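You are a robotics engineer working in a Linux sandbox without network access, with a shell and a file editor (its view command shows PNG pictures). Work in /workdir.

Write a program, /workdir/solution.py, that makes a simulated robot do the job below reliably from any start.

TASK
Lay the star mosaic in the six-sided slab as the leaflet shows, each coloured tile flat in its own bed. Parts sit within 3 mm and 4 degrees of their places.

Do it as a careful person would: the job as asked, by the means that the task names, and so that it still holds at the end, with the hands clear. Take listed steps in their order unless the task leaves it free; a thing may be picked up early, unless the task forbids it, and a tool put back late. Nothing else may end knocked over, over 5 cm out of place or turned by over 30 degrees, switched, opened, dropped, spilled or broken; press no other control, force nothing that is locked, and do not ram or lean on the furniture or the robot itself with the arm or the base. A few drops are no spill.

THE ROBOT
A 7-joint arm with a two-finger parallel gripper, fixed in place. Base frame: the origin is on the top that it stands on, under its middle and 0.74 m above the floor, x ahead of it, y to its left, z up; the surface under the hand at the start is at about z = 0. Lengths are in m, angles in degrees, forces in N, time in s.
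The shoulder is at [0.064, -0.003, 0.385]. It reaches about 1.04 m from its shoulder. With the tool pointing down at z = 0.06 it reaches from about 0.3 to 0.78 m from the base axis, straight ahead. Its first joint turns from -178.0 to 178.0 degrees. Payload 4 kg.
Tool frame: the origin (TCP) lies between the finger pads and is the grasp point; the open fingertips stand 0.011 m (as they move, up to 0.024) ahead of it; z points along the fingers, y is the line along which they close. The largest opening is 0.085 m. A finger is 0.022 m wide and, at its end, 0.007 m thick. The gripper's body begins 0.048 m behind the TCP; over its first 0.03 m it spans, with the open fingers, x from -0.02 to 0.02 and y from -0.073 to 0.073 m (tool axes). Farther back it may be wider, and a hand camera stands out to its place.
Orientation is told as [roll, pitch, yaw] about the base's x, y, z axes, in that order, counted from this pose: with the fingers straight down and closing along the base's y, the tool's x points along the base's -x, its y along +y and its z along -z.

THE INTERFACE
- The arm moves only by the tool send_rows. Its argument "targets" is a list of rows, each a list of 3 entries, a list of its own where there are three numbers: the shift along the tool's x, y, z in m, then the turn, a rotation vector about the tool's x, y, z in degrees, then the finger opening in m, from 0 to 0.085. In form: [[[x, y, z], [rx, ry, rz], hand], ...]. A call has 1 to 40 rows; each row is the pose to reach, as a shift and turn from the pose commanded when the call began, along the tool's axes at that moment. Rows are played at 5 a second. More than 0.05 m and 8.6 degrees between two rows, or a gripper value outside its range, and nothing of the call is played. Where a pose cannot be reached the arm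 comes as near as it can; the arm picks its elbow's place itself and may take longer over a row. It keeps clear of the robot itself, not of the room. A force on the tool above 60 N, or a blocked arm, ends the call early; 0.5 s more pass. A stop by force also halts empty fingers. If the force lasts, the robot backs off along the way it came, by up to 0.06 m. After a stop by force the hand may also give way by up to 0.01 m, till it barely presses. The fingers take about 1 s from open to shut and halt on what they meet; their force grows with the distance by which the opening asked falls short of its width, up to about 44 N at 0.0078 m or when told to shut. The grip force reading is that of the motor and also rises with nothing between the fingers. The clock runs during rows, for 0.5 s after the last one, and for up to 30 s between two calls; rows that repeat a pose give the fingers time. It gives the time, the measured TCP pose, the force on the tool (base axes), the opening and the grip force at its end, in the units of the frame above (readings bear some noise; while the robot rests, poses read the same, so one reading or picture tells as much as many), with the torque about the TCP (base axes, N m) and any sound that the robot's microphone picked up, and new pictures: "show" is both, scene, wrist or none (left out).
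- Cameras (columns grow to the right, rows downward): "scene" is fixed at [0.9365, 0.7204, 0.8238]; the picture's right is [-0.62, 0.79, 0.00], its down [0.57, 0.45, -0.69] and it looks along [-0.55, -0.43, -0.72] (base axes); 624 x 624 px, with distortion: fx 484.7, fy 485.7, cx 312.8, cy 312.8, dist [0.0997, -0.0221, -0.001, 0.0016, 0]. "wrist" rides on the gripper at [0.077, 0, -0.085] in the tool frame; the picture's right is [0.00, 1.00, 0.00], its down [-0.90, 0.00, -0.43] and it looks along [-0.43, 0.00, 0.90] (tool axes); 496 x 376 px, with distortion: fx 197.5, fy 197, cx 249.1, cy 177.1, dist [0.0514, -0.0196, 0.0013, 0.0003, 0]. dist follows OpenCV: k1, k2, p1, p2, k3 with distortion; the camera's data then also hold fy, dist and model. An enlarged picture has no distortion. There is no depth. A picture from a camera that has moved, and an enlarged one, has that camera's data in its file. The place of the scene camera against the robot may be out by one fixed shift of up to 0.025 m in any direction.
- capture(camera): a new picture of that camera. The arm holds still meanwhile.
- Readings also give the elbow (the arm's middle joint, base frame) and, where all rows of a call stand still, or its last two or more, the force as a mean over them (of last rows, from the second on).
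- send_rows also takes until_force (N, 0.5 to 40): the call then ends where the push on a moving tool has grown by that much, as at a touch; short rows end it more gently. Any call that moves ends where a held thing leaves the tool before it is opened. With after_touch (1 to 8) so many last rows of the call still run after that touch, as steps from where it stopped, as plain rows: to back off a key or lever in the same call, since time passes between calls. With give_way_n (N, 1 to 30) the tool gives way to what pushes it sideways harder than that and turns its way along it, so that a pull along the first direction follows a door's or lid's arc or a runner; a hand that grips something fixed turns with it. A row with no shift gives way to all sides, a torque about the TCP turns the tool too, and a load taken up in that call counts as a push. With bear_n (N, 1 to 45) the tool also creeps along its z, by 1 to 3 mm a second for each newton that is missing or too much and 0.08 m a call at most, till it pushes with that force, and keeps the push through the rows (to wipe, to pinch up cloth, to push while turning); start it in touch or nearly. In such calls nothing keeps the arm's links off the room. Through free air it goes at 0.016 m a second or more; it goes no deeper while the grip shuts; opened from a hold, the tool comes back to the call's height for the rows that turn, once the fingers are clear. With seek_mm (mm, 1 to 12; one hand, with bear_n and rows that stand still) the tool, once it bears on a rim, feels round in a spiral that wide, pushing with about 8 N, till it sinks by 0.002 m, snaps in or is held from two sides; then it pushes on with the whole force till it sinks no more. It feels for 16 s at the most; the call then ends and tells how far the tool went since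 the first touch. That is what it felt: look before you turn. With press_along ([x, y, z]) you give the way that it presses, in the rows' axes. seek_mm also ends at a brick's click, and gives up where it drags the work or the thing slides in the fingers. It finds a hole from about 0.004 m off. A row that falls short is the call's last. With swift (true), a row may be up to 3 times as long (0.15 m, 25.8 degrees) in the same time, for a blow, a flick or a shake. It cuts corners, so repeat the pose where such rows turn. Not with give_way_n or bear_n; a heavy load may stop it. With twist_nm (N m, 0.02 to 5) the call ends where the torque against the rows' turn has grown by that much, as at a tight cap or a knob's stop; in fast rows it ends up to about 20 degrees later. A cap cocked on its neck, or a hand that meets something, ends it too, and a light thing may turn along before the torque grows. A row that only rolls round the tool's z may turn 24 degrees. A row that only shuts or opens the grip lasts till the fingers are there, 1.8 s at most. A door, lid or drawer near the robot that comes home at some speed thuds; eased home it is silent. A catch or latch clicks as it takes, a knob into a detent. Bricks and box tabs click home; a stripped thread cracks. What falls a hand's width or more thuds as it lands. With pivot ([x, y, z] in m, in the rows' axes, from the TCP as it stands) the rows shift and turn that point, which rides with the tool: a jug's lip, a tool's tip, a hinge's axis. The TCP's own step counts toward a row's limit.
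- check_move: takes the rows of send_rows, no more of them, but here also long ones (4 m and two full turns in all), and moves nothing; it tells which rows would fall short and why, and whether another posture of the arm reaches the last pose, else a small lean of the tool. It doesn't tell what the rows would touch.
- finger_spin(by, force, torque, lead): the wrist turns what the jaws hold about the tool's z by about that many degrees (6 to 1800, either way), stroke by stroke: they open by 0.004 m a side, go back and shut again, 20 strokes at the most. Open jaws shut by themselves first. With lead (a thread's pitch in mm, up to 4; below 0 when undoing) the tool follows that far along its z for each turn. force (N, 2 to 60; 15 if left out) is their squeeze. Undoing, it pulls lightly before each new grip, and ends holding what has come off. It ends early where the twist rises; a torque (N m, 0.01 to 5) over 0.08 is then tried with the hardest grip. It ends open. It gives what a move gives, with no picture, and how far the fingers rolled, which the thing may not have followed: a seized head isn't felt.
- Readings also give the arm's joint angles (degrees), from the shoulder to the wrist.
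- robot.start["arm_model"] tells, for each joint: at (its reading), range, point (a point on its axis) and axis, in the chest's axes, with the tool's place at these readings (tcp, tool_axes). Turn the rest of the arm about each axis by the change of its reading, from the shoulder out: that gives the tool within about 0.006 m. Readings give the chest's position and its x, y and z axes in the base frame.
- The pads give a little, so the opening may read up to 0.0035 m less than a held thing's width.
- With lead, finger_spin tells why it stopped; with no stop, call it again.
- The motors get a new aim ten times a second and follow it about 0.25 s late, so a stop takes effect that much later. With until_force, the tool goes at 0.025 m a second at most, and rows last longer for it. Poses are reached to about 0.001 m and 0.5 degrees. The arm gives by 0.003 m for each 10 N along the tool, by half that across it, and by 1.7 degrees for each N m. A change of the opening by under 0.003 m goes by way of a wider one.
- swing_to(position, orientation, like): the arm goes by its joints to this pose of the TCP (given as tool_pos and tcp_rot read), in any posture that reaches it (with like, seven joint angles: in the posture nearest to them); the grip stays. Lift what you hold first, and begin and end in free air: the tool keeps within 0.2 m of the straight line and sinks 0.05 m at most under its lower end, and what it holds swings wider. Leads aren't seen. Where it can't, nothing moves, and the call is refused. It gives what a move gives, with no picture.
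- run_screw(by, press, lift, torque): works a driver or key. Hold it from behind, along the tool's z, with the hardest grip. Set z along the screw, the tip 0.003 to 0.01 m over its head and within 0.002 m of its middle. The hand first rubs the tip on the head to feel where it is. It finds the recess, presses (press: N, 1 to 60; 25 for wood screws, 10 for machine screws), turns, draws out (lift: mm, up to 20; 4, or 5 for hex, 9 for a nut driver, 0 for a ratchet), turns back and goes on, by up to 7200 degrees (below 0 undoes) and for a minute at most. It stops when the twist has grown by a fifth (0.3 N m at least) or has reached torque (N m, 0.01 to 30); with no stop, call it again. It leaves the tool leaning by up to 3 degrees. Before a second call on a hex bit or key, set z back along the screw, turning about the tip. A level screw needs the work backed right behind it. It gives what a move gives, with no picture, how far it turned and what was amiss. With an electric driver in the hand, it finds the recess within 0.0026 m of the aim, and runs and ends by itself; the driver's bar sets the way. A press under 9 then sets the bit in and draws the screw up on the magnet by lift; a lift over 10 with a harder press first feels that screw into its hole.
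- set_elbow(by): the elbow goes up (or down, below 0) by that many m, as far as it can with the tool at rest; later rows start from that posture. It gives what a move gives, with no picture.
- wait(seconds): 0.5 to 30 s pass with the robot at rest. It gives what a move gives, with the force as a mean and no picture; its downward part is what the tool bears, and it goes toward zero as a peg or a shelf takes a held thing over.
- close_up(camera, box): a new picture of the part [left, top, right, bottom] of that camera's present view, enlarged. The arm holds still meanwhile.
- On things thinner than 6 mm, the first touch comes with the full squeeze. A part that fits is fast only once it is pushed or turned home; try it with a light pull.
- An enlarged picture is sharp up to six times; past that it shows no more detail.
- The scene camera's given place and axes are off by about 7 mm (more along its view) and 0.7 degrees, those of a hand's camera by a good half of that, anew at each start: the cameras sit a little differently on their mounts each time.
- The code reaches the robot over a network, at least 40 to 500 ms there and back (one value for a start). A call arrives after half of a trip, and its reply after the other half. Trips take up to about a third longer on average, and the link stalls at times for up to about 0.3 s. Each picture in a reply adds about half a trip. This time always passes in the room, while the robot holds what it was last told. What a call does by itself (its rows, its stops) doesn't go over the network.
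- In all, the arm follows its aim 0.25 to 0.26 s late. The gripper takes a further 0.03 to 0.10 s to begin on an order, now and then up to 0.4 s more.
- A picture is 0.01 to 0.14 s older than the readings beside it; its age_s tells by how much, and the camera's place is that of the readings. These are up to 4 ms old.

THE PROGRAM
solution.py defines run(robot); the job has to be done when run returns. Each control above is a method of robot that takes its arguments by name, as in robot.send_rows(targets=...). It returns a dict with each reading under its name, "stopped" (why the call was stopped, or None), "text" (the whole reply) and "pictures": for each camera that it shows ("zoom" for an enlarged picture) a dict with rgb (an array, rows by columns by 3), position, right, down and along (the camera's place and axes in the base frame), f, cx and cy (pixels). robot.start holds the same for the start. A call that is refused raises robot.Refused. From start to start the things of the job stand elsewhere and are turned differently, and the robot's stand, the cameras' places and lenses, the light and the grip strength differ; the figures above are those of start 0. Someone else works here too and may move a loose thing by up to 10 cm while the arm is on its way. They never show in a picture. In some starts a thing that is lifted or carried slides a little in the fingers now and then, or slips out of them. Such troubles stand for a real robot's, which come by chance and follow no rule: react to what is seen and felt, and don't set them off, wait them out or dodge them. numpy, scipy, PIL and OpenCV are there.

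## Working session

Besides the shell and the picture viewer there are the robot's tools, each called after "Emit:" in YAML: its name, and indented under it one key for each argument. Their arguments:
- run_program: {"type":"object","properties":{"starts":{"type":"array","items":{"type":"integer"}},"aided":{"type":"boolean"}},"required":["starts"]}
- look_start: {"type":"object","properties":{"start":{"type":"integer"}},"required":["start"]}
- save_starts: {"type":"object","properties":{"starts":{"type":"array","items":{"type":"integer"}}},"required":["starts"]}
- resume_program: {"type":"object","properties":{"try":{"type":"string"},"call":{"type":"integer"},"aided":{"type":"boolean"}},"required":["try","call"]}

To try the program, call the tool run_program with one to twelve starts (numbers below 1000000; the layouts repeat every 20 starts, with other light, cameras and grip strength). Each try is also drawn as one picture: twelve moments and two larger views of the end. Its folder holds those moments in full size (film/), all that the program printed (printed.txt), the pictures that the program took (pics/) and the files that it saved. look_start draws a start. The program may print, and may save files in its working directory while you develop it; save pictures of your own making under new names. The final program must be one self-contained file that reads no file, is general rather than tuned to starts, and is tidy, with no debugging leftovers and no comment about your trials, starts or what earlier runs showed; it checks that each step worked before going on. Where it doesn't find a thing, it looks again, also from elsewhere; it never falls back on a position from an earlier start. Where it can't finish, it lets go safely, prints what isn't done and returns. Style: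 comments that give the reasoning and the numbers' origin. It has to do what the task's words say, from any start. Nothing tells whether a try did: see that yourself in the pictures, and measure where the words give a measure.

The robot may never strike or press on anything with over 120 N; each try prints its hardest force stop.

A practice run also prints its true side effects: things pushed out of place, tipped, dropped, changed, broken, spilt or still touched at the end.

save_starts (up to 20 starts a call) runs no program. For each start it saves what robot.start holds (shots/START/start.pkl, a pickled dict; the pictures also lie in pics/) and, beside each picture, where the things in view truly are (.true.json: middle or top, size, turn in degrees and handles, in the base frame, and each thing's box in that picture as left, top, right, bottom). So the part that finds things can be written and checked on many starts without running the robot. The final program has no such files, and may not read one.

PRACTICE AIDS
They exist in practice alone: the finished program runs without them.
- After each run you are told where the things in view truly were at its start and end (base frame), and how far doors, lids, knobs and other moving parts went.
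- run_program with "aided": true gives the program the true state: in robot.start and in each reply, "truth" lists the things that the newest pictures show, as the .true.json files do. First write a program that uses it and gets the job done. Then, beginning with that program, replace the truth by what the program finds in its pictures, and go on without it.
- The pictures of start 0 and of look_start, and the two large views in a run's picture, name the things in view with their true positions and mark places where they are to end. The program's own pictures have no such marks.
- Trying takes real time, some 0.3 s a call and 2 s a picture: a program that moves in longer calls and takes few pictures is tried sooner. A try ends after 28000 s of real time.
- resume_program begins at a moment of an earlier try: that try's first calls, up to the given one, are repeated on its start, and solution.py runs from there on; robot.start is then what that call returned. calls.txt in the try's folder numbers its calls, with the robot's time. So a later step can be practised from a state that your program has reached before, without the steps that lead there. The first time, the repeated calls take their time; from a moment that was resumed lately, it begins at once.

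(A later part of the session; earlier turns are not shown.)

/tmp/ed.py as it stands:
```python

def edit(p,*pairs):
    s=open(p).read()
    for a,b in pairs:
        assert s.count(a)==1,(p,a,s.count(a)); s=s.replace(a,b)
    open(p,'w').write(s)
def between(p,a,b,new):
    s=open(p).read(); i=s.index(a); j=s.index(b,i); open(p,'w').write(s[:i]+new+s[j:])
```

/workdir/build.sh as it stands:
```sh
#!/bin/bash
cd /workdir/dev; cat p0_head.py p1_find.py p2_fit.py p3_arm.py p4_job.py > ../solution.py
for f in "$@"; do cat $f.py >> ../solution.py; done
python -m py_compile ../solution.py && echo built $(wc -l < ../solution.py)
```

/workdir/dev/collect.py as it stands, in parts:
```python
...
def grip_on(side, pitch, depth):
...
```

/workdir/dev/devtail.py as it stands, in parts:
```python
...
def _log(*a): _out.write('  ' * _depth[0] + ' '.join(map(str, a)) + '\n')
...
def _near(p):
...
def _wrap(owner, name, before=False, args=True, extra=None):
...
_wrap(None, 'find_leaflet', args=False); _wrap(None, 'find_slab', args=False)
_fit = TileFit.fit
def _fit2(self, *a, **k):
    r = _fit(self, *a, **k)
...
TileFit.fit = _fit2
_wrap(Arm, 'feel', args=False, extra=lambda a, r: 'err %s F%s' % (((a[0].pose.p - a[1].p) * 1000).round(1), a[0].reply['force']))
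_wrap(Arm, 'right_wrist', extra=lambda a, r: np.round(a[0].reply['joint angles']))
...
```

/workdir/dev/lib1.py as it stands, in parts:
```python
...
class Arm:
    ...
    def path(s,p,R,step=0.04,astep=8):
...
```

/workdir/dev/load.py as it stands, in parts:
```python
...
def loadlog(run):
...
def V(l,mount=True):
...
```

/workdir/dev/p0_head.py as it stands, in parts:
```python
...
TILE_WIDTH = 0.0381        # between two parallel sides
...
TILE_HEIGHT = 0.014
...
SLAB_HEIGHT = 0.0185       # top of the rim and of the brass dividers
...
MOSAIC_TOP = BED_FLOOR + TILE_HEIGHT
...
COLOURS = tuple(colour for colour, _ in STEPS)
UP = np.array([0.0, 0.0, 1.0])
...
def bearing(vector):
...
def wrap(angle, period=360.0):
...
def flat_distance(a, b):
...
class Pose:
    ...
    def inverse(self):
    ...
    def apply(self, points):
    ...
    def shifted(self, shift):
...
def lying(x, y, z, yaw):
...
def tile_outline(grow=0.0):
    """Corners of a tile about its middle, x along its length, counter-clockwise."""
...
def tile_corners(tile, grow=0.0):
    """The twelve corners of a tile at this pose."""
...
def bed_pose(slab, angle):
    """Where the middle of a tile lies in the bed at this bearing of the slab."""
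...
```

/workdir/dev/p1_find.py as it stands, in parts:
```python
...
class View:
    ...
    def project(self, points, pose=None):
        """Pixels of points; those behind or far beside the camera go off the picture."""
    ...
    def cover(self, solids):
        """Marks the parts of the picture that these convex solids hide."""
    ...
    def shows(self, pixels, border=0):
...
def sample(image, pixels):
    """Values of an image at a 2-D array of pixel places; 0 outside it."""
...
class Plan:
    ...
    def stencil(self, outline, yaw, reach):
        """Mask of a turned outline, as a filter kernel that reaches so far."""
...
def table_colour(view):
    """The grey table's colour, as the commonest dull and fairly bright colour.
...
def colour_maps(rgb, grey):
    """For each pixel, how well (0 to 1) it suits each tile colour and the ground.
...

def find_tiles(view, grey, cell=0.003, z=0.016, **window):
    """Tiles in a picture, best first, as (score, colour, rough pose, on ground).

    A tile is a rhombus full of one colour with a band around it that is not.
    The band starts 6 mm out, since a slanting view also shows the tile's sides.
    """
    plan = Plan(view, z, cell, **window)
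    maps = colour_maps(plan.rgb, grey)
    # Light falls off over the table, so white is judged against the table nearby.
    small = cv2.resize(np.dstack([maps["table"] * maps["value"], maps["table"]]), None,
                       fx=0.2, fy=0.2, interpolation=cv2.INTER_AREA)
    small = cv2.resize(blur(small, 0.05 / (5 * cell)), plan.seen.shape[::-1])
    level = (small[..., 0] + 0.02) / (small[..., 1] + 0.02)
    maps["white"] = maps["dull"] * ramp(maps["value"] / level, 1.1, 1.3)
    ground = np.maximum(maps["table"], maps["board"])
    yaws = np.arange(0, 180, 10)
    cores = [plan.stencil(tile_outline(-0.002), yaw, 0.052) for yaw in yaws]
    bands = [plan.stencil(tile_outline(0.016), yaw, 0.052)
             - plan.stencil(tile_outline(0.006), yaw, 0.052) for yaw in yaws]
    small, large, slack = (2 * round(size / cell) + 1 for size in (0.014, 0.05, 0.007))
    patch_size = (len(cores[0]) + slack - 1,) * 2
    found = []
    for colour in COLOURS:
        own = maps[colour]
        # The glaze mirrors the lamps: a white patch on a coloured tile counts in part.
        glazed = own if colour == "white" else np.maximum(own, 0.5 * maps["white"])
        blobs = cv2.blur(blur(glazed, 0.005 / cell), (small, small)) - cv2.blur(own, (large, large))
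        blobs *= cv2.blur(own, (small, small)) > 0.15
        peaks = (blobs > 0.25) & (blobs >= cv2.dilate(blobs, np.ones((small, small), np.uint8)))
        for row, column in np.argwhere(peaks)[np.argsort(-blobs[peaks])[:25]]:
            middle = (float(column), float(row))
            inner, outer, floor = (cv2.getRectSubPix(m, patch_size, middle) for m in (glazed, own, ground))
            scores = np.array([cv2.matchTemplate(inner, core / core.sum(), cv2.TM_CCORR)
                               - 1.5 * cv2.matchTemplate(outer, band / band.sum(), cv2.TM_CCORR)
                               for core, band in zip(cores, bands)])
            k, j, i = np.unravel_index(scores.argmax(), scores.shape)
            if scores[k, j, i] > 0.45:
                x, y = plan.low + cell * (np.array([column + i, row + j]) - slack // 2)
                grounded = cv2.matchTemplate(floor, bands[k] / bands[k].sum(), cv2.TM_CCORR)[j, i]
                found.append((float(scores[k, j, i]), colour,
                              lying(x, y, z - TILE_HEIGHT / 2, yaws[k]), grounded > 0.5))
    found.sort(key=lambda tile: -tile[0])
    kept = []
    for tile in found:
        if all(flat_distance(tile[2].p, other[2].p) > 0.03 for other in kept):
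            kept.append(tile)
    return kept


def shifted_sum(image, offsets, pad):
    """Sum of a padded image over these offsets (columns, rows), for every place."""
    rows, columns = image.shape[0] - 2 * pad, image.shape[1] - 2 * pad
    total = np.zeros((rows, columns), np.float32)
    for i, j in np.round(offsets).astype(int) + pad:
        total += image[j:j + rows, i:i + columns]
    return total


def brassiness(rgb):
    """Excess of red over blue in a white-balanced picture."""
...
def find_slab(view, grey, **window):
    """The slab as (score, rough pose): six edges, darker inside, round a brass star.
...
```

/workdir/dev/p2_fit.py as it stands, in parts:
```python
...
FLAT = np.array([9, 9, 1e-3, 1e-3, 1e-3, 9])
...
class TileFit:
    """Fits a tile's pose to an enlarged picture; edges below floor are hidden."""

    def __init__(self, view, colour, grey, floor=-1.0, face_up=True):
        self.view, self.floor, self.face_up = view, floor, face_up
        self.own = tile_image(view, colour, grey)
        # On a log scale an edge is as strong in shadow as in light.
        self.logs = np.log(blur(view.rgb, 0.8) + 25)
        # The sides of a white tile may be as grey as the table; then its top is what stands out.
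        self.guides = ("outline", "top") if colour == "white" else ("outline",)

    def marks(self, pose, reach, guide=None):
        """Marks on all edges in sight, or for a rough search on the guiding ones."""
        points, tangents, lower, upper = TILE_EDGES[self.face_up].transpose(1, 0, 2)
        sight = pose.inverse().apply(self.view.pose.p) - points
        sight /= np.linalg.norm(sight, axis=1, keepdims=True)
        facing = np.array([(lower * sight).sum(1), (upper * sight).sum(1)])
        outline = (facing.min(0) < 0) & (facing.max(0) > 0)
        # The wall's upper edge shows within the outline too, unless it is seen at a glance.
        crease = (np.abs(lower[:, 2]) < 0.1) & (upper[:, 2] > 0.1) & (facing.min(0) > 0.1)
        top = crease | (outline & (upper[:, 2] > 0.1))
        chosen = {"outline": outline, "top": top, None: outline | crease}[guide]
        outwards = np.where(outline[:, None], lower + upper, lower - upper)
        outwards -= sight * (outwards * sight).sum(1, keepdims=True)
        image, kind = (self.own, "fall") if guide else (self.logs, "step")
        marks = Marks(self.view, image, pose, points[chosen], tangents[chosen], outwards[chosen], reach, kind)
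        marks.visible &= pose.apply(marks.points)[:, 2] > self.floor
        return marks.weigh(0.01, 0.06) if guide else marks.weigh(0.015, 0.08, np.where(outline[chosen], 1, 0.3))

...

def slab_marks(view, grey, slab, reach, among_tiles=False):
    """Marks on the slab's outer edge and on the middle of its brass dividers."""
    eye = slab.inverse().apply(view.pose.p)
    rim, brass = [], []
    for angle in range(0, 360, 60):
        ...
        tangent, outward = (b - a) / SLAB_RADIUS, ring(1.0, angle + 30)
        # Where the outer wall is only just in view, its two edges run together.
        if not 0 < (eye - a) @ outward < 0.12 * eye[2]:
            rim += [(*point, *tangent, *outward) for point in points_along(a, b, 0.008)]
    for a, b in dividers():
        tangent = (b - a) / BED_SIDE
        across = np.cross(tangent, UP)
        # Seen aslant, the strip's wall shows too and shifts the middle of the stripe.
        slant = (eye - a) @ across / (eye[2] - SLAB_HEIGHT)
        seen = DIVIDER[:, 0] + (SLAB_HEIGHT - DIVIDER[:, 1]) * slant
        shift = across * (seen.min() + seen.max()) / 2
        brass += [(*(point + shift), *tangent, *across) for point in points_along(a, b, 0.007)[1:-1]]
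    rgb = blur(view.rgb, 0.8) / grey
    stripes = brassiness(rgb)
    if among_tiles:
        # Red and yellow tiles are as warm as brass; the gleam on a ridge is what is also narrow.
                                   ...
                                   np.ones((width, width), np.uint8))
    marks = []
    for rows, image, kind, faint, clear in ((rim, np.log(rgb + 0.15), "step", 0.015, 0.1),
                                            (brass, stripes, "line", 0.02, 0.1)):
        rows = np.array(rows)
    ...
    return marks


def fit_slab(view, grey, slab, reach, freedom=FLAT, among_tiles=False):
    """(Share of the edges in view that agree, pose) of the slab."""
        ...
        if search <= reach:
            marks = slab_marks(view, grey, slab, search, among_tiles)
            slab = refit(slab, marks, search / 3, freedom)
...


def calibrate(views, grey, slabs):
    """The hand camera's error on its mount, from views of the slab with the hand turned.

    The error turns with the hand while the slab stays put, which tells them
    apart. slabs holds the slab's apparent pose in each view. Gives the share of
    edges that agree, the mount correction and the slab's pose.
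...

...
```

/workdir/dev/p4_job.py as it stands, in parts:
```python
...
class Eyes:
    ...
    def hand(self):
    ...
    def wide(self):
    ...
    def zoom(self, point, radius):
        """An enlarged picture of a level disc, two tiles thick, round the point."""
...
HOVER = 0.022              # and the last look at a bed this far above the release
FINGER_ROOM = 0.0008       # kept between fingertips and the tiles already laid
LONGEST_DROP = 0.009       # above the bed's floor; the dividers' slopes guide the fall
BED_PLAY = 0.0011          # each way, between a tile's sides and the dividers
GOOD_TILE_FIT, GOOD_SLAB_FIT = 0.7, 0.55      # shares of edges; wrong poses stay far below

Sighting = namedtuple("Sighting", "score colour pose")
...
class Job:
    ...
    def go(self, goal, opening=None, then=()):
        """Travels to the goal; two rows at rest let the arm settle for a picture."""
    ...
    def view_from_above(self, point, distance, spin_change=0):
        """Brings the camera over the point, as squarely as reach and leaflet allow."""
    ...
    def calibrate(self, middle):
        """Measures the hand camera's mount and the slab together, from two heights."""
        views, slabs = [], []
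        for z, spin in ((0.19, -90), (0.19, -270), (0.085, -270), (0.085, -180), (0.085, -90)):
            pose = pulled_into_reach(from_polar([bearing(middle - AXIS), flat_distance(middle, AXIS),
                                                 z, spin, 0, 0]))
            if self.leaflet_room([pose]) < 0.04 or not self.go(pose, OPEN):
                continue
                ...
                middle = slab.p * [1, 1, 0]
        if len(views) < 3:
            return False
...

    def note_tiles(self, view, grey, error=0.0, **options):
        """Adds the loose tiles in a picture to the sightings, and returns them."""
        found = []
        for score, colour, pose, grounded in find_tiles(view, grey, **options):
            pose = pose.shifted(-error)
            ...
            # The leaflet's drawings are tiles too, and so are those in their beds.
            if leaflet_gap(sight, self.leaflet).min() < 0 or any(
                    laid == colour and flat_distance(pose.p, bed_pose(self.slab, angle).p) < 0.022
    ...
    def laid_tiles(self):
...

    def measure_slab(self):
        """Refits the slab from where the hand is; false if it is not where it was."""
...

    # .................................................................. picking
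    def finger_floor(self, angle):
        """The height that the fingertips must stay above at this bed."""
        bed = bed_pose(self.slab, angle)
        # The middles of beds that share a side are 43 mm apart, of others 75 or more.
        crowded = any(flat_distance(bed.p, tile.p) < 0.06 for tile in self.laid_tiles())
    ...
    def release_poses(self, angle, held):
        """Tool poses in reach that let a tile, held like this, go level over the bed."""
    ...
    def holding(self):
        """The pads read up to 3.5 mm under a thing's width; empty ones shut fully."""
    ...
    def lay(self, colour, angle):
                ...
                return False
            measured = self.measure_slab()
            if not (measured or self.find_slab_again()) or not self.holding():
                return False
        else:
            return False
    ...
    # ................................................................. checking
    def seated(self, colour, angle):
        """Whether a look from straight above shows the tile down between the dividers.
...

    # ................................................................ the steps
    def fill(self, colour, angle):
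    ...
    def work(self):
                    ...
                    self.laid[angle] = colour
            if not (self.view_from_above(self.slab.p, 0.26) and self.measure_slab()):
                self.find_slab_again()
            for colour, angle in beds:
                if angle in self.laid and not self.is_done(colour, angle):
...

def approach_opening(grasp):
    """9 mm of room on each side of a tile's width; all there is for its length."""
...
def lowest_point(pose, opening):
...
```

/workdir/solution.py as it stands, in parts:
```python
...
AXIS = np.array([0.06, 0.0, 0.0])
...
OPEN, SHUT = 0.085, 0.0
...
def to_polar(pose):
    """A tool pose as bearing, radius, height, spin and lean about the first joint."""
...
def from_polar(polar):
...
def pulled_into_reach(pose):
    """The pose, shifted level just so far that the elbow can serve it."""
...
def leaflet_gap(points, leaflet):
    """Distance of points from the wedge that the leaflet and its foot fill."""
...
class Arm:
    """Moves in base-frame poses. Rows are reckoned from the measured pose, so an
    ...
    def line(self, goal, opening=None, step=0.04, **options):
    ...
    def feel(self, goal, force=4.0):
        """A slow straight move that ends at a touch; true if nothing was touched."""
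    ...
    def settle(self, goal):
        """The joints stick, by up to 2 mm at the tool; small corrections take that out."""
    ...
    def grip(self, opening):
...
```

```bash
cd /workdir && cp -r dev /tmp/dev_013 && python - <<'E'
import sys; sys.path.insert(0,'/tmp')
from ed import *
p='dev/p1_find.py'
edit(p,
('''def find_tiles(view, grey, cell=0.003, z=0.016, **window):''','''def strip_outline(grow=0.0):
    """A tile that stands on its side, as seen from above."""
    return np.array([[1, -1, 0], [1, 1, 0], [-1, 1, 0], [-1, -1, 0]]) * [0.03 + grow, TILE_HEIGHT / 2 + grow, 0]


def find_tiles(view, grey, tumbled=(), cell=0.003, z=0.016, **window):'''),
('''    The band starts 6 mm out, since a slanting view also shows the tile's sides.
''','''    The band starts 6 mm out, since a slanting view also shows the tile's sides.
    For the tumbled colours a narrow strip counts too.
'''),
('''    yaws = np.arange(0, 180, 10)
    cores = [plan.stencil(tile_outline(-0.002), yaw, 0.052) for yaw in yaws]
    bands = [plan.stencil(tile_outline(0.016), yaw, 0.052)
             - plan.stencil(tile_outline(0.006), yaw, 0.052) for yaw in yaws]
''','''    shapes = list(itertools.product((tile_outline, strip_outline), range(0, 180, 10)))
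    cores = [plan.stencil(outline(-0.002), yaw, 0.052) for outline, yaw in shapes]
    bands = [plan.stencil(outline(0.016), yaw, 0.052)
             - plan.stencil(outline(0.006), yaw, 0.052) for outline, yaw in shapes]
'''),
('''        own = maps[colour]
''','''        own, count = maps[colour], len(shapes) // (1 if colour in tumbled else 2)
'''),
("for core, band in zip(cores, bands)])","for core, band in zip(cores[:count], bands)])"),
("z - TILE_HEIGHT / 2, yaws[k]), grounded","z - TILE_HEIGHT / 2, shapes[k][1]), grounded"),
('''def shifted_sum(''','''def colour_of(view, grey, tile):
    """The colour of the tile at this pose. Glare may whiten most of it, so a little colour is enough."""
    spots = tile_outline(-0.004) * np.linspace(0.2, 1, 5)[:, None, None] + UP * TILE_HEIGHT / 2
    pixels = view.project(tile.apply(spots))
    maps, seen = colour_maps(sample(view.rgb, pixels), grey), view.shows(pixels)
    return max(COLOURS, key=lambda colour: 0.15 * seen.sum() if colour == "white" else maps[colour][seen].sum())


def shifted_sum('''))

p='dev/p2_fit.py'
edit(p,
("def slab_marks(view, grey, slab, reach, among_tiles=False):","def slab_marks(view, grey, slab, reach):"),
("def fit_slab(view, grey, slab, reach, freedom=FLAT, among_tiles=False):","def fit_slab(view, grey, slab, reach, freedom=FLAT):"),
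("slab_marks(view, grey, slab, search, among_tiles)","slab_marks(view, grey, slab, search)"),
("(brass, stripes, \"line\"","(brass, brassiness(rgb), \"line\""),
('''    """Fits a tile's pose to an enlarged picture; edges below floor are hidden."""

    def __init__(self, view, colour, grey, floor=-1.0, face_up=True):
        self.view, self.floor, self.face_up = view, floor, face_up
''','''    """Fits a tile's pose to an enlarged picture."""

    def __init__(self, view, colour, grey, face_up=True):
        self.view, self.face_up = view, face_up
'''),
("        marks.visible &= pose.apply(marks.points)[:, 2] > self.floor\n",""),
('''from views of the slab with the hand turned.

    The error turns with the hand while the slab stays put, which tells them
    apart.''','''from several views of the slab.

    The error turns and shifts with the hand while the slab stays put, which tells
    them apart.'''))
between(p,"    stripes = brassiness(rgb)\n","    marks = []\n    for rows, image","")

p='dev/p4_job.py'
edit(p,
('''together, from two heights."""
        views, slabs = [], []
        for z, spin in ((0.19, -90), (0.19, -270), (0.085, -270), (0.085, -180), (0.085, -90)):
            pose = pulled_into_reach(from_polar([bearing(middle - AXIS), flat_distance(middle, AXIS),
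                                                 z, spin, 0, 0]))
''','''together.

        Spinning the hand shows the camera's shift, a second height its tilt, and
        a step to each side its twist.
        """
        views, slabs = [], []
        for z, spin, aside in ((0.19, -180, 0), (0.19, -180, -0.08), (0.19, -180, 0.08),
                               (0.085, -270, 0), (0.085, -180, 0), (0.085, -90, 0)):
            pose = above(middle, z, spin, aside)
'''),
("        if len(views) < 3:","        if len(views) < 4:"),
("in find_tiles(view, grey, **options):","in find_tiles(view, grey, self.tumbled, **options):"),
("leaflet_gap(sight, self.leaflet).min() < 0 or any(","leaflet_gap(sight, self.leaflet).min() < 0.025 or any("),
('''def approach_opening(grasp):''','''def above(point, z, spin, aside=0.0):
    """The upright hand over a point, or so far to its left, as nearly as reach allows."""
    radius = flat_distance(point, AXIS)
    return pulled_into_reach(from_polar([bearing(point - AXIS) + np.degrees(aside / radius), radius, z, spin, 0, 0]))


def approach_opening(grasp):'''),
("BED_PLAY = 0.0011          # each way, between a tile's sides and the dividers\n",""),
('''            measured = self.measure_slab()
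            if not (measured or self.find_slab_again()) or not self.holding():
                return False
''','''            measured = measured or self.slab_in_place() or self.find_slab_again()
            if not measured or not self.holding():
                return False
'''),
('''            if not (self.view_from_above(self.slab.p, 0.26) and self.measure_slab()):
                self.find_slab_again()
''','''            self.find_slab_again()
'''))
between(p,"    def measure_slab(self):","    # .................................................................. picking",'''    def slab_view(self):
        """An enlarged picture of the slab, with what the hand and the tiles hide marked."""
        solids = self.eyes.hand() + [tile_corners(tile, 0.003) for tile in self.laid_tiles()]
        if self.held:
            solids.append(tile_corners(self.arm.pose * self.held, 0.004))
        return self.eyes.zoom(self.slab.p + SLAB_HEIGHT * UP, 0.125).cover(solids)

    def slab_in_place(self):
        """From close over a bed, too little of the rim shows to measure it, but enough to check it."""
        return fit_slab(self.slab_view(), self.eyes.grey, self.slab, 0.0015)[0] > 0.45

    def find_slab_again(self):
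        """Measures the slab anew, as it may have been moved; the tiles in it tell how it is turned."""
        for z, spin in ((0.13, -180), (0.22, -90), (0.22, -270)):
            if not self.go(above(self.slab.p, z, spin)):
                continue
            view, last = self.eyes.wide(), self.slab
            score, rough = find_slab(view, self.eyes.grey, low=last.p - 0.28, high=last.p + 0.28)

            def merit(slab):
                return (sum(colour_of(view, self.eyes.grey, bed_pose(slab, angle)) == colour
                            for angle, colour in self.laid.items()) - abs(wrap(slab.yaw - last.yaw)) / 200)

            self.slab = max((lying(*rough.p, rough.yaw + 60 * k) for k in range(6)), key=merit)
            share, self.slab = fit_slab(self.slab_view(), self.eyes.grey, self.slab, 0.008)
            if score > 0.4 and share > GOOD_SLAB_FIT:
                return True
            self.slab = last
        return False

''')
between(p,"    def seated(self, colour, angle):","    # ................................................................ the steps",'''    def over_bed(self, angle, sides, opening):
        """The handiest pose with the fingertips across a bed, level with the mosaic's top."""
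        for pitch in sorted(range(-20, 21, 5), key=abs):
            poses = [pose for side in sides
                     for pose in self.release_poses(angle, grip_on(side, pitch, 0.005).inverse())]
            if poses:
                pose = min(poses, key=lambda pose: abs(to_polar(pose)[3] - self.arm.spin))
                return pose.shifted((MOSAIC_TOP - lowest_point(pose, opening)) * UP)
        return None

    def seated(self, colour, angle):
        """Looks at the tile in a bed and pats it with the shut fingers.

        Its top is at the mosaic's height only if it lies flat on the bed's floor;
        where it rides on a divider, the fingertips meet it some 3 mm higher.
        """
        pose = self.over_bed(angle, (60, 120), SHUT)
        if pose is None or not self.go(pose.shifted(HOVER * UP), SHUT):
            return False
        if colour_of(self.eyes.wide(), self.eyes.grey, bed_pose(self.slab, angle)) != colour:
            return False
        if self.arm.feel(pose.shifted(0.004 * UP), 3.0):
            self.arm.line(pose.shifted(-0.003 * UP), step=0.001, until_force=3.0)
        rise = lowest_point(self.arm.pose, SHUT) - MOSAIC_TOP
        self.arm.line(pose.shifted(HOVER * UP))
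        return abs(rise) < 0.0013

    def square_up(self, angle):
        """Shuts the fingers to just under a tile's width right over the mosaic, both ways.

        That slides a tile which rides on a divider into its bed, and passes over
        one that is already down.
        """
        for side in (60, 120):
            pose = self.over_bed(angle, [side], TILE_WIDTH)
            if pose and self.go(pose.shifted(HOVER * UP), 0.062):
                low = pose.shifted(FINGER_ROOM * UP)
                if self.arm.feel(low) and self.arm.settle(low):
                    self.arm.grip(TILE_WIDTH - 0.002)
                    self.arm.grip(0.05)
                self.arm.line(pose.shifted(HOVER * UP))

    def is_done(self, colour, angle):
        """Checks a bed. If its tile is not in place, the slab is measured anew and the tile squared up."""
        if self.seated(colour, angle):
            return True
        self.find_slab_again()
        self.square_up(angle)
        return self.seated(colour, angle)

''')
p='dev/devtail.py'
between(p,"_fit = TileFit.fit\n","_wrap(Arm, 'feel'",'''_wrap(None, 'colour_of', args=False)
_line = Arm.line
def _line2(self, goal, opening=None, step=0.04, **k):
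    r = _line(self, goal, opening, step, **k)
    if step == 0.001: _log('PAT rise %.1f' % (1000 * (lowest_point(self.pose, SHUT) - MOSAIC_TOP)), self.reply['force'], _near(self.pose.shifted(-0.03 * UP)))
    return r
Arm.line = _line2
''')
E
cat > /tmp/a.py <<'E'
exec(open('/workdir/dev/load.py').read())
D=loadlog('013_start124')
for n in (55,56,59,60,63,57):
    v=V(D[n],n!=57); g=D[n]['grey'] if n!=57 else table_colour(v)
    print(n,[(round(s,2),c,(p.p*1000).round(),round(p.yaw),gr) for s,c,p,gr in find_tiles(v,g,COLOURS,cell=0.002) if c=='blue' ], len(find_tiles(v,g,COLOURS)), len(find_tiles(v,g)))
E
python /tmp/a.py; ./build.sh devtail
```

```text
55 [(0.76, 'blue', array([302., 292.,   9.]), 0, np.False_), (0.74, 'blue', array([374., -52.,   9.]), 120, np.True_)] 11 8
56 [(0.49, 'blue', array([372., -56.,   9.]), 120, np.True_)] 3 3
59 [(0.84, 'blue', array([326., 298.,   9.]), 20, np.False_), (0.58, 'blue', array([378., -52.,   9.]), 120, np.True_)] 9 8
60 [] 3 2
63 [(0.59, 'blue', array([374., -50.,   9.]), 120, np.True_)] 4 2
57 [(1.0, 'blue', array([286., 286.,   9.]), 0, np.True_), (0.89, 'blue', array([336., -54.,   9.]), 100, np.True_), (0.65, 'blue', array([-116.,  904.,    9.]), 130, np.False_), (0.55, 'blue', array([-44., 868.,   9.]), 130, np.False_), (0.55, 'blue', array([ 88., 592.,   9.]), 50, np.False_), (0.55, 'blue', array([-56., 762.,   9.]), 50, np.False_), (0.54, 'blue', array([108., 708.,   9.]), 10, np.False_)] 34 32
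built 1702
```

```bash
cd /workdir && python - <<'E'
import sys; sys.path.insert(0,'/tmp')
from ed import *
p='dev/p4_job.py'
edit(p,
('''            if leaflet_gap(sight, self.leaflet).min() < 0.025 or any(
                    laid == colour and flat_distance(pose.p, bed_pose(self.slab, angle).p) < 0.022
                    for angle, laid in self.laid.items()):
                continue
            found.append(Sighting(score + 0.5 * (grounded or on_slab), colour, pose))
''','''            if leaflet_gap(sight, self.leaflet).min() > 0.025 and not self.is_laid(colour, pose):
                found.append(Sighting(score + 0.5 * (grounded or on_slab), colour, pose))
'''),
('''    def note_tiles(self''','''    def is_laid(self, colour, tile):
        return any(laid == colour and flat_distance(tile.p, bed_pose(self.slab, angle).p) < 0.025
                   for angle, laid in self.laid.items())

    def note_tiles(self'''),
('''            bed = bed_pose(self.slab, angle)
            in_bed =''','''            if self.is_laid(colour, tile):
                continue
            bed = bed_pose(self.slab, angle)
            in_bed ='''))
E
./build.sh devtail; grep -n "26[3-9]\.\|27[0-2]\." runs/013_start124/calls.txt | head -12 | cut -c1-200
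```

```text
built 1705
247:247 263.4 s send_rows
248:248 264.5 s send_rows
249:249 264.6 s check_move
250:250 266.8 s send_rows
251:251 266.8 s check_move
252:252 268.4 s send_rows
253:253 268.5 s capture
254:254 268.9 s check_move
```

Emit:
run_program:
  starts: [121,123,125,129,130,131,132,133]
  aided: true

```text
start 121: the program ran to its end; ended at 716 s after 490 calls; force stops 0; side effects: none; picture: runs/014_start121/film.png
truly, at the start (base frame, m): six-sided slab middle [0.316, 0.199, 0.009], turned 92.0 degrees; yellow tile middle [0.471, -0.216, 0.011], turned 180.0 degrees; red tile middle [0.281, 0.444, 0.015], turned -98.0 degrees; yellow tile middle [0.309, 0.531, 0.015], turned 158.0 degrees; red tile middle [0.31, -0.034, 0.015], turned 66.0 degrees; yellow tile middle [0.428, -0.002, 0.015], turned 44.0 degrees; red tile middle [0.512, 0.592, 0.007], turned -47.0 degrees; blue tile middle [0.313, -0.231, 0.015], turned 91.0 degrees; teal tile middle [0.427, 0.38, 0.015], turned 87.0 degrees; white tile middle [0.564, -0.075, 0.007], turned 66.0 degrees; blue tile middle [0.293, 0.669, 0.011], turned -142.0 degrees; teal tile middle [0.186, -0.061, 0.007], turned -77.0 degrees; white tile middle [0.396, 0.505, 0.015], turned -97.0 degrees; first tile board middle [0.355, -0.095, 0.004], turned 90.0 degrees
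truly, at the end (base frame, m): six-sided slab middle [0.316, 0.199, 0.009], turned 92.0 degrees; yellow tile middle [0.359, 0.199, 0.021], turned -179.0 degrees; red tile middle [0.272, 0.197, 0.021], turned -178.0 degrees; yellow tile middle [0.293, 0.235, 0.021], turned 121.0 degrees; red tile middle [0.339, 0.162, 0.021], turned 122.0 degrees; yellow tile middle [0.295, 0.16, 0.021], turned 61.0 degrees; red tile middle [0.337, 0.236, 0.021], turned 61.0 degrees; blue tile middle [0.314, 0.274, 0.021], turned -179.0 degrees; teal tile middle [0.382, 0.162, 0.021], turned 61.0 degrees; white tile middle [0.38, 0.238, 0.021], turned 121.0 degrees; blue tile middle [0.318, 0.124, 0.021], turned -180.0 degrees; teal tile middle [0.25, 0.235, 0.021], turned 61.0 degrees; white tile middle [0.252, 0.159, 0.021], turned 122.0 degrees; second tile board middle [0.35, 0.505, 0.004], turned 90.0 degrees
All twelve tiles lie in their beds.
sim time 716 real 586 cpu 40 pictures 95

start 123: the program ran to its end; ended at 728 s after 535 calls; force stops 0; side effects: none; picture: runs/014_start123/film.png
truly, at the start (base frame, m): six-sided slab middle [0.416, 0.209, 0.009], turned 4.0 degrees; yellow tile middle [0.46, -0.18, 0.012], turned 161.0 degrees; red tile middle [0.514, 0.437, 0.007], turned -144.0 degrees; yellow tile middle [0.283, 0.414, 0.015], turned -79.0 degrees; red tile middle [0.204, -0.021, 0.007], turned -8.0 degrees; yellow tile middle [0.136, -0.164, 0.007], turned -161.0 degrees; red tile middle [0.412, 0.637, 0.015], turned -169.0 degrees; blue tile middle [0.439, 0.038, 0.015], turned 24.0 degrees; teal tile middle [0.526, 0.544, 0.007], turned 9.0 degrees; white tile middle [0.539, 0.026, 0.007], turned -100.0 degrees; blue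 tile middle [0.309, 0.595, 0.015], turned -90.0 degrees; teal tile middle [0.18, 0.097, 0.007], turned 160.0 degrees; white tile middle [0.401, 0.495, 0.015], turned -97.0 degrees; first tile board middle [0.355, -0.095, 0.004], turned 90.0 degrees
truly, at the end (base frame, m): six-sided slab middle [0.416, 0.209, 0.009], turned 4.0 degrees; yellow tile middle [0.413, 0.253, 0.021], turned 93.0 degrees; red tile middle [0.453, 0.235, 0.021], turned -146.0 degrees; yellow tile middle [0.379, 0.185, 0.021], turned 34.0 degrees; red tile middle [0.376, 0.229, 0.021], turned -26.0 degrees; yellow tile middle [0.455, 0.19, 0.021], turned -26.0 degrees; red tile middle [0.419, 0.166, 0.021], turned -87.0 degrees; blue tile middle [0.383, 0.142, 0.021], turned -27.0 degrees; teal tile middle [0.374, 0.271, 0.021], turned 35.0 degrees; white tile middle [0.49, 0.214, 0.021], turned -85.0 degrees; blue tile middle [0.449, 0.277, 0.021], turned -25.0 degrees; teal tile middle [0.458, 0.147, 0.021], turned 33.0 degrees; white tile middle [0.341, 0.205, 0.021], turned -86.0 degrees; first tile board middle [0.355, -0.095, 0.004], turned 90.0 degrees
All twelve tiles lie in their beds.
sim time 728 real 602 cpu 42 pictures 107

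start 125: the program ran to its end; ended at 587 s after 447 calls; force stops 0; side effects: none; picture: runs/014_start125/film.png
truly, at the start (base frame, m): six-sided slab middle [0.42, 0.111, 0.009], turned -169.0 degrees; yellow tile middle [0.454, -0.287, 0.015], turned 14.0 degrees; red tile middle [0.538, 0.532, 0.007], turned -91.0 degrees; yellow tile middle [0.294, 0.364, 0.015], turned 119.0 degrees; red tile middle [0.296, -0.159, 0.015], turned 176.0 degrees; yellow tile middle [0.371, -0.4, 0.007], turned 122.0 degrees; red tile middle [0.401, 0.495, 0.015], turned -86.0 degrees; blue tile middle [0.348, -0.283, 0.015], turned 26.0 degrees; teal tile middle [0.419, 0.291, 0.015], turned -135.0 degrees; white tile middle [0.358, -0.065, 0.015], turned 38.0 degrees; blue tile middle [0.322, 0.517, 0.015], turned 16.0 degrees; teal tile middle [0.15, -0.196, 0.007], turned -130.0 degrees; white tile middle [0.425, 0.376, 0.015], turned -2.0 degrees; second tile board middle [0.355, 0.395, 0.004], turned 90.0 degrees
truly, at the end (base frame, m): six-sided slab middle [0.42, 0.111, 0.009], turned -169.0 degrees; yellow tile middle [0.411, 0.153, 0.021], turned 101.0 degrees; red tile middle [0.428, 0.068, 0.021], turned -78.0 degrees; yellow tile middle [0.462, 0.096, 0.021], turned 161.0 degrees; red tile middle [0.379, 0.125, 0.021], turned 160.0 degrees; yellow tile middle [0.387, 0.082, 0.021], turned 42.0 degrees; red tile middle [0.453, 0.14, 0.021], turned -139.0 degrees; blue tile middle [0.444, 0.182, 0.021], turned -19.0 degrees; teal tile middle [0.47, 0.055, 0.021], turned -139.0 degrees; white tile middle [0.347, 0.097, 0.021], turned 100.0 degrees; blue tile middle [0.396, 0.04, 0.021], turned -19.0 degrees; teal tile middle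 [0.371, 0.168, 0.021], turned -139.0 degrees; white tile middle [0.493, 0.125, 0.021], turned -78.0 degrees; second tile board middle [0.355, 0.395, 0.004], turned 90.0 degrees
All twelve tiles lie in their beds.
sim time 587 real 523 cpu 34 pictures 84

start 129: the program ran to its end; ended at 594 s after 560 calls; force stops 0; side effects: none; picture: runs/014_start129/film.png
truly, at the start (base frame, m): six-sided slab middle [0.306, 0.241, 0.009], turned 94.0 degrees; yellow tile middle [0.507, 0.122, 0.007], turned 103.0 degrees; red tile middle [0.297, 0.747, 0.007], turned -7.0 degrees; yellow tile middle [0.431, 0.564, 0.015], turned -167.0 degrees; red tile middle [0.41, -0.264, 0.007], turned 131.0 degrees; yellow tile middle [0.471, 0.239, 0.007], turned -51.0 degrees; red tile middle [0.384, 0.428, 0.015], turned 65.0 degrees; blue tile middle [0.199, -0.179, 0.007], turned -86.0 degrees; teal tile middle [0.283, 0.445, 0.015], turned 90.0 degrees; white tile middle [0.566, -0.038, 0.007], turned -34.0 degrees; blue tile middle [0.481, 0.753, 0.007], turned -74.0 degrees; teal tile middle [0.409, -0.065, 0.015], turned -16.0 degrees; white tile middle [0.613, 0.32, 0.007], turned 47.0 degrees; first tile board middle [0.355, -0.045, 0.004], turned 90.0 degrees
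truly, at the end (base frame, m): six-sided slab middle [0.306, 0.241, 0.009], turned 94.0 degrees; yellow tile middle [0.349, 0.244, 0.021], turned -176.0 degrees; red tile middle [0.33, 0.205, 0.021], turned -56.0 degrees; yellow tile middle [0.281, 0.276, 0.021], turned 124.0 degrees; red tile middle [0.263, 0.238, 0.021], turned -175.0 degrees; yellow tile middle [0.287, 0.203, 0.021], turned -115.0 degrees; red tile middle [0.326, 0.281, 0.021], turned 64.0 degrees; blue tile middle [0.3, 0.316, 0.021], turned 4.0 degrees; teal tile middle [0.374, 0.208, 0.021], turned 65.0 degrees; white tile middle [0.368, 0.283, 0.021], turned 123.0 degrees; blue tile middle [0.311, 0.167, 0.021], turned 4.0 degrees; teal tile middle [0.238, 0.273, 0.021], turned -114.0 degrees; white tile middle [0.244, 0.199, 0.021], turned 123.0 degrees; second tile board middle [0.355, 0.545, 0.004], turned 90.0 degrees
All twelve tiles lie in their beds.
sim time 594 real 573 cpu 46 pictures 110

start 130: the program ran to its end; ended at 778 s after 653 calls; force stops 0; side effects: none; picture: runs/014_start130/film.png
truly, at the start (base frame, m): six-sided slab middle [0.448, 0.08, 0.009], turned 180.0 degrees; yellow tile middle [0.563, -0.322, 0.007], turned 104.0 degrees; red tile middle [0.301, 0.338, 0.015], turned 158.0 degrees; yellow tile middle [0.296, 0.484, 0.015], turned 171.0 degrees; red tile middle [0.263, 0.048, 0.007], turned 123.0 degrees; yellow tile middle [0.159, -0.004, 0.007], turned 100.0 degrees; red tile middle [0.477, 0.597, 0.007], turned 105.0 degrees; blue tile middle [0.175, -0.261, 0.007], turned -62.0 degrees; teal tile middle [0.401, 0.295, 0.015], turned -81.0 degrees; white tile middle [0.568, -0.162, 0.007], turned 30.0 degrees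; blue tile middle [0.5, 0.415, 0.007], turned 8.0 degrees; teal tile middle [0.388, -0.203, 0.015], turned -6.0 degrees; white tile middle [0.371, 0.594, 0.007], turned 157.0 degrees; mosaic leaflet middle [0.129, 0.441, 0.133], turned 95.0 degrees; second tile board middle [0.355, 0.395, 0.004], turned 90.0 degrees
truly, at the end (base frame, m): six-sided slab middle [0.448, 0.08, 0.009], turned 180.0 degrees; yellow tile middle [0.448, 0.036, 0.021], turned -90.0 degrees; red tile middle [0.485, 0.058, 0.021], turned 151.0 degrees; yellow tile middle [0.487, 0.101, 0.021], turned 30.0 degrees; red tile middle [0.411, 0.059, 0.021], turned -151.0 degrees; yellow tile middle [0.411, 0.102, 0.021], turned -30.0 degrees; red tile middle [0.448, 0.124, 0.021], turned 90.0 degrees; blue tile middle [0.411, 0.144, 0.021], turned 29.0 degrees; teal tile middle [0.373, 0.079, 0.021], turned -91.0 degrees; white tile middle [0.411, 0.015, 0.021], turned -30.0 degrees; blue tile middle [0.485, 0.014, 0.021], turned 30.0 degrees; teal tile middle [0.524, 0.08, 0.021], turned 90.0 degrees; white tile middle [0.487, 0.144, 0.021], turned 150.0 degrees; second tile board middle [0.355, 0.395, 0.004], turned 90.0 degrees
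All twelve tiles lie in their beds.
sim time 778 real 713 cpu 57 pictures 127

start 131: the program ran to its end; ended at 680 s after 491 calls; force stops 0; side effects: none; picture: runs/014_start131/film.png
truly, at the start (base frame, m): six-sided slab middle [0.335, 0.2, 0.009], turned 90.0 degrees; yellow tile middle [0.284, -0.286, 0.007], turned -43.0 degrees; red tile middle [0.309, 0.395, 0.015], turned -97.0 degrees; yellow tile middle [0.414, 0.724, 0.007], turned -122.0 degrees; red tile middle [0.307, -0.186, 0.015], turned -22.0 degrees; yellow tile middle [0.49, -0.084, 0.007], turned 46.0 degrees; red tile middle [0.46, 0.602, 0.011], turned -44.0 degrees; blue tile middle [0.17, 0.02, 0.007], turned 25.0 degrees; teal tile middle [0.409, 0.429, 0.015], turned 119.0 degrees; white tile middle [0.525, -0.247, 0.007], turned 3.0 degrees; blue tile middle [0.353, 0.59, 0.015], turned 84.0 degrees; teal tile middle [0.519, 0.023, 0.007], turned -161.0 degrees; white tile middle [0.545, 0.439, 0.007], turned 144.0 degrees; first tile board middle [0.355, -0.095, 0.004], turned 90.0 degrees
truly, at the end (base frame, m): six-sided slab middle [0.335, 0.2, 0.009], turned 90.0 degrees; yellow tile middle [0.312, 0.238, 0.021], turned -60.0 degrees; red tile middle [0.357, 0.162, 0.021], turned -59.0 degrees; yellow tile middle [0.313, 0.163, 0.021], turned 60.0 degrees; red tile middle [0.291, 0.2, 0.021], turned 179.0 degrees; yellow tile middle [0.379, 0.2, 0.021], turned -180.0 degrees; red tile middle [0.357, 0.238, 0.021], turned 60.0 degrees; blue tile middle [0.335, 0.126, 0.021], turned 179.0 degrees; teal tile middle [0.4, 0.162, 0.021], turned -120.0 degrees; white tile middle [0.269, 0.163, 0.021], turned -60.0 degrees; blue tile middle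 [0.335, 0.276, 0.021], turned 0.0 degrees; teal tile middle [0.27, 0.237, 0.021], turned -119.0 degrees; white tile middle [0.4, 0.238, 0.021], turned 120.0 degrees; second tile board middle [0.355, 0.495, 0.004], turned 90.0 degrees
All twelve tiles lie in their beds.
sim time 680 real 586 cpu 37 pictures 90

start 132: the program ran to its end; ended at 625 s after 479 calls; force stops 0; side effects: none; picture: runs/014_start132/film.png
truly, at the start (base frame, m): six-sided slab middle [0.319, 0.192, 0.009], turned 90.0 degrees; yellow tile middle [0.577, -0.029, 0.007], turned 178.0 degrees; red tile middle [0.59, 0.234, 0.007], turned -162.0 degrees; yellow tile middle [0.591, 0.616, 0.007], turned -50.0 degrees; red tile middle [0.477, 0.088, 0.007], turned -98.0 degrees; yellow tile middle [0.414, -0.319, 0.007], turned 0.0 degrees; red tile middle [0.574, 0.389, 0.007], turned -83.0 degrees; blue tile middle [0.201, -0.221, 0.007], turned 57.0 degrees; teal tile middle [0.422, 0.372, 0.015], turned -99.0 degrees; white tile middle [0.359, -0.028, 0.015], turned -71.0 degrees; blue tile middle [0.281, 0.658, 0.012], turned 105.0 degrees; teal tile middle [0.207, -0.044, 0.007], turned 161.0 degrees; white tile middle [0.387, 0.57, 0.015], turned 90.0 degrees; mosaic leaflet middle [0.128, 0.547, 0.133], turned 87.0 degrees; second tile board middle [0.355, 0.495, 0.004], turned 90.0 degrees
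truly, at the end (base frame, m): six-sided slab middle [0.319, 0.192, 0.009], turned 90.0 degrees; yellow tile middle [0.361, 0.191, 0.021], turned 0.0 degrees; red tile middle [0.341, 0.23, 0.021], turned -121.0 degrees; yellow tile middle [0.296, 0.154, 0.021], turned -120.0 degrees; red tile middle [0.275, 0.192, 0.021], turned 179.0 degrees; yellow tile middle [0.297, 0.229, 0.021], turned 119.0 degrees; red tile middle [0.341, 0.154, 0.021], turned -60.0 degrees; blue tile middle [0.318, 0.116, 0.021], turned 179.0 degrees; teal tile middle [0.254, 0.229, 0.021], turned -121.0 degrees; white tile middle [0.253, 0.154, 0.021], turned 119.0 degrees; blue tile middle [0.32, 0.267, 0.021], turned 0.0 degrees; teal tile middle [0.383, 0.154, 0.021], turned -120.0 degrees; white tile middle [0.384, 0.228, 0.021], turned 119.0 degrees; second tile board middle [0.355, 0.495, 0.004], turned 90.0 degrees
All twelve tiles lie in their beds.
sim time 625 real 533 cpu 35 pictures 93

start 133: the program ran to its end; ended at 747 s after 545 calls; force stops 0; side effects: none; picture: runs/014_start133/film.png
truly, at the start (base frame, m): six-sided slab middle [0.335, 0.2, 0.009], turned 90.0 degrees; yellow tile middle [0.594, -0.004, 0.007], turned -21.0 degrees; red tile middle [0.347, 0.396, 0.015], turned -177.0 degrees; yellow tile middle [0.309, 0.495, 0.015], turned -81.0 degrees; red tile middle [0.491, 0.095, 0.007], turned -99.0 degrees; yellow tile middle [0.477, -0.083, 0.007], turned 72.0 degrees; red tile middle [0.397, 0.535, 0.015], turned 114.0 degrees; blue tile middle [0.249, -0.262, 0.007], turned 4.0 degrees; teal tile middle [0.548, 0.369, 0.007], turned 56.0 degrees; white tile middle [0.276, -0.138, 0.015], turned 36.0 degrees; blue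 tile middle [0.309, 0.595, 0.015], turned -90.0 degrees; teal tile middle [0.26, -0.016, 0.015], turned 37.0 degrees; white tile middle [0.345, 0.708, 0.007], turned -133.0 degrees; mosaic leaflet middle [0.104, 0.572, 0.133], turned 105.0 degrees; second tile board middle [0.355, 0.495, 0.004], turned 90.0 degrees
truly, at the end (base frame, m): six-sided slab middle [0.335, 0.2, 0.009], turned 90.0 degrees; yellow tile middle [0.313, 0.162, 0.021], turned -119.0 degrees; red tile middle [0.356, 0.237, 0.021], turned 60.0 degrees; yellow tile middle [0.377, 0.2, 0.021], turned 1.0 degrees; red tile middle [0.292, 0.2, 0.021], turned 0.0 degrees; yellow tile middle [0.314, 0.238, 0.021], turned 119.0 degrees; red tile middle [0.357, 0.162, 0.021], turned 119.0 degrees; blue tile middle [0.335, 0.274, 0.021], turned 0.0 degrees; teal tile middle [0.4, 0.163, 0.021], turned 61.0 degrees; white tile middle [0.4, 0.236, 0.021], turned 120.0 degrees; blue tile middle [0.336, 0.125, 0.021], turned 0.0 degrees; teal tile middle [0.271, 0.237, 0.021], turned 60.0 degrees; white tile middle [0.27, 0.163, 0.021], turned -60.0 degrees; second tile board middle [0.355, 0.495, 0.004], turned 90.0 degrees
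All twelve tiles lie in their beds.
sim time 747 real 630 cpu 41 pictures 105
```

```bash
cd /workdir && cat > dev/stat.sh <<'E'
#!/bin/bash
for r in runs/$1*; do f=$r/out.txt
echo "$(basename $r) slips $(grep -c 'held thing left' $f) takes $(grep -c '^ *take ' $f) setdown $(grep -c '^ *set_down' $f) insp $(grep -c '^ *inspect' $f) back $(grep -c 'its_back -> True' $f) topple $(grep -c '^ *topple' $f) sq $(grep -c '^ *square_up' $f) refind $(grep -c '^ *find_slab_again' $f) wrist $(grep -c right_wrist $f) gofalse $(grep -c 'go -> False' $f) heldfalse $(grep -c 'measure_held -> False' $f) | $(grep -h ' calibrate ->' $f | sed 's/.*>) //' | cut -c1-55)"
done
echo PAT; cat runs/$1*/out.txt | grep PAT | awk '{print $3}' | sort -n | uniq -c | awk '{printf "%s:%s ", $2,$1}'; echo
echo hover slab share; cat runs/$1*/out.txt | grep -A1 measure_held | grep fit_slab | sed 's/.*-> (//' | cut -d, -f1 | sort -n | head -15 | tr '\n' ' '; echo
E
chmod +x dev/stat.sh; dev/stat.sh 014; grep -h "STOPPED\|NOTE" runs/014*/out.txt | cut -c1-200 | sed 's/row [0-9]*//; s/\[.*//' | sed 's/^ *//' | sort | uniq -c | sort -rn | head
```

```text
014_start121 slips 0 takes 14 setdown 1 insp 2 back 0 topple 0 sq 0 refind 1 wrist 0 gofalse 0 heldfalse 0 | [ 0.14 -0.07 -0.11] [err [ 0.2 -0.5 -9. ] y-0.3 tilt0 s
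014_start123 slips 2 takes 16 setdown 2 insp 7 back 0 topple 0 sq 0 refind 1 wrist 0 gofalse 2 heldfalse 0 | [-0.1   0.1  -0.22] [err [-0.2  0.6 -9. ] y-0.0 tilt0 s
014_start125 slips 0 takes 12 setdown 0 insp 0 back 0 topple 0 sq 0 refind 1 wrist 0 gofalse 4 heldfalse 0 | [-0.18 -0.   -0.2 ] [err [-0.1 -0.2 -9. ] y0.1 tilt0 si
014_start129 slips 2 takes 18 setdown 2 insp 9 back 1 topple 1 sq 0 refind 1 wrist 0 gofalse 2 heldfalse 0 | [-0.24  0.34  0.39] [err [-0.3  0.  -9. ] y0.1 tilt0 si
014_start130 slips 3 takes 21 setdown 3 insp 13 back 0 topple 0 sq 0 refind 1 wrist 0 gofalse 7 heldfalse 0 | [-0.18 -0.49  0.45] [err [ 0.1 -0.5 -9. ] y-0.3 tilt0 s
014_start131 slips 0 takes 13 setdown 1 insp 1 back 0 topple 0 sq 0 refind 1 wrist 0 gofalse 0 heldfalse 0 | [-0.02 -0.3  -0.01] [err [-0.2 -0.2 -9. ] y-0.0 tilt0 s
014_start132 slips 0 takes 13 setdown 1 insp 2 back 0 topple 0 sq 0 refind 1 wrist 0 gofalse 0 heldfalse 0 | [-0.21  0.54  0.24] [err [-0.7 -0.2 -9. ] y-0.5 tilt0 s
014_start133 slips 3 takes 18 setdown 2 insp 8 back 0 topple 2 sq 0 refind 1 wrist 0 gofalse 3 heldfalse 0 | [-0.12  0.77  0.07] [err [-0.1 -0.  -9. ] y-0.0 tilt0 s
PAT
-0.6:1 -0.5:15 -0.4:41 -0.3:86 -0.2:38 -0.1:10 0.0:1 
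hover slab share
0.625 0.660 0.775 0.789 0.800 0.805 0.809 0.850 0.854 0.864 0.875 0.875 0.892 0.900 0.923 
    205 STOPPED stopped in : the force on the tool changed by as much as was aske 
      9 STOPPED stopped in : the held thing left the tool; the commanded pose is  
      1 STOPPED stopped in : the held thing left the tool; the commanded pose is 
```

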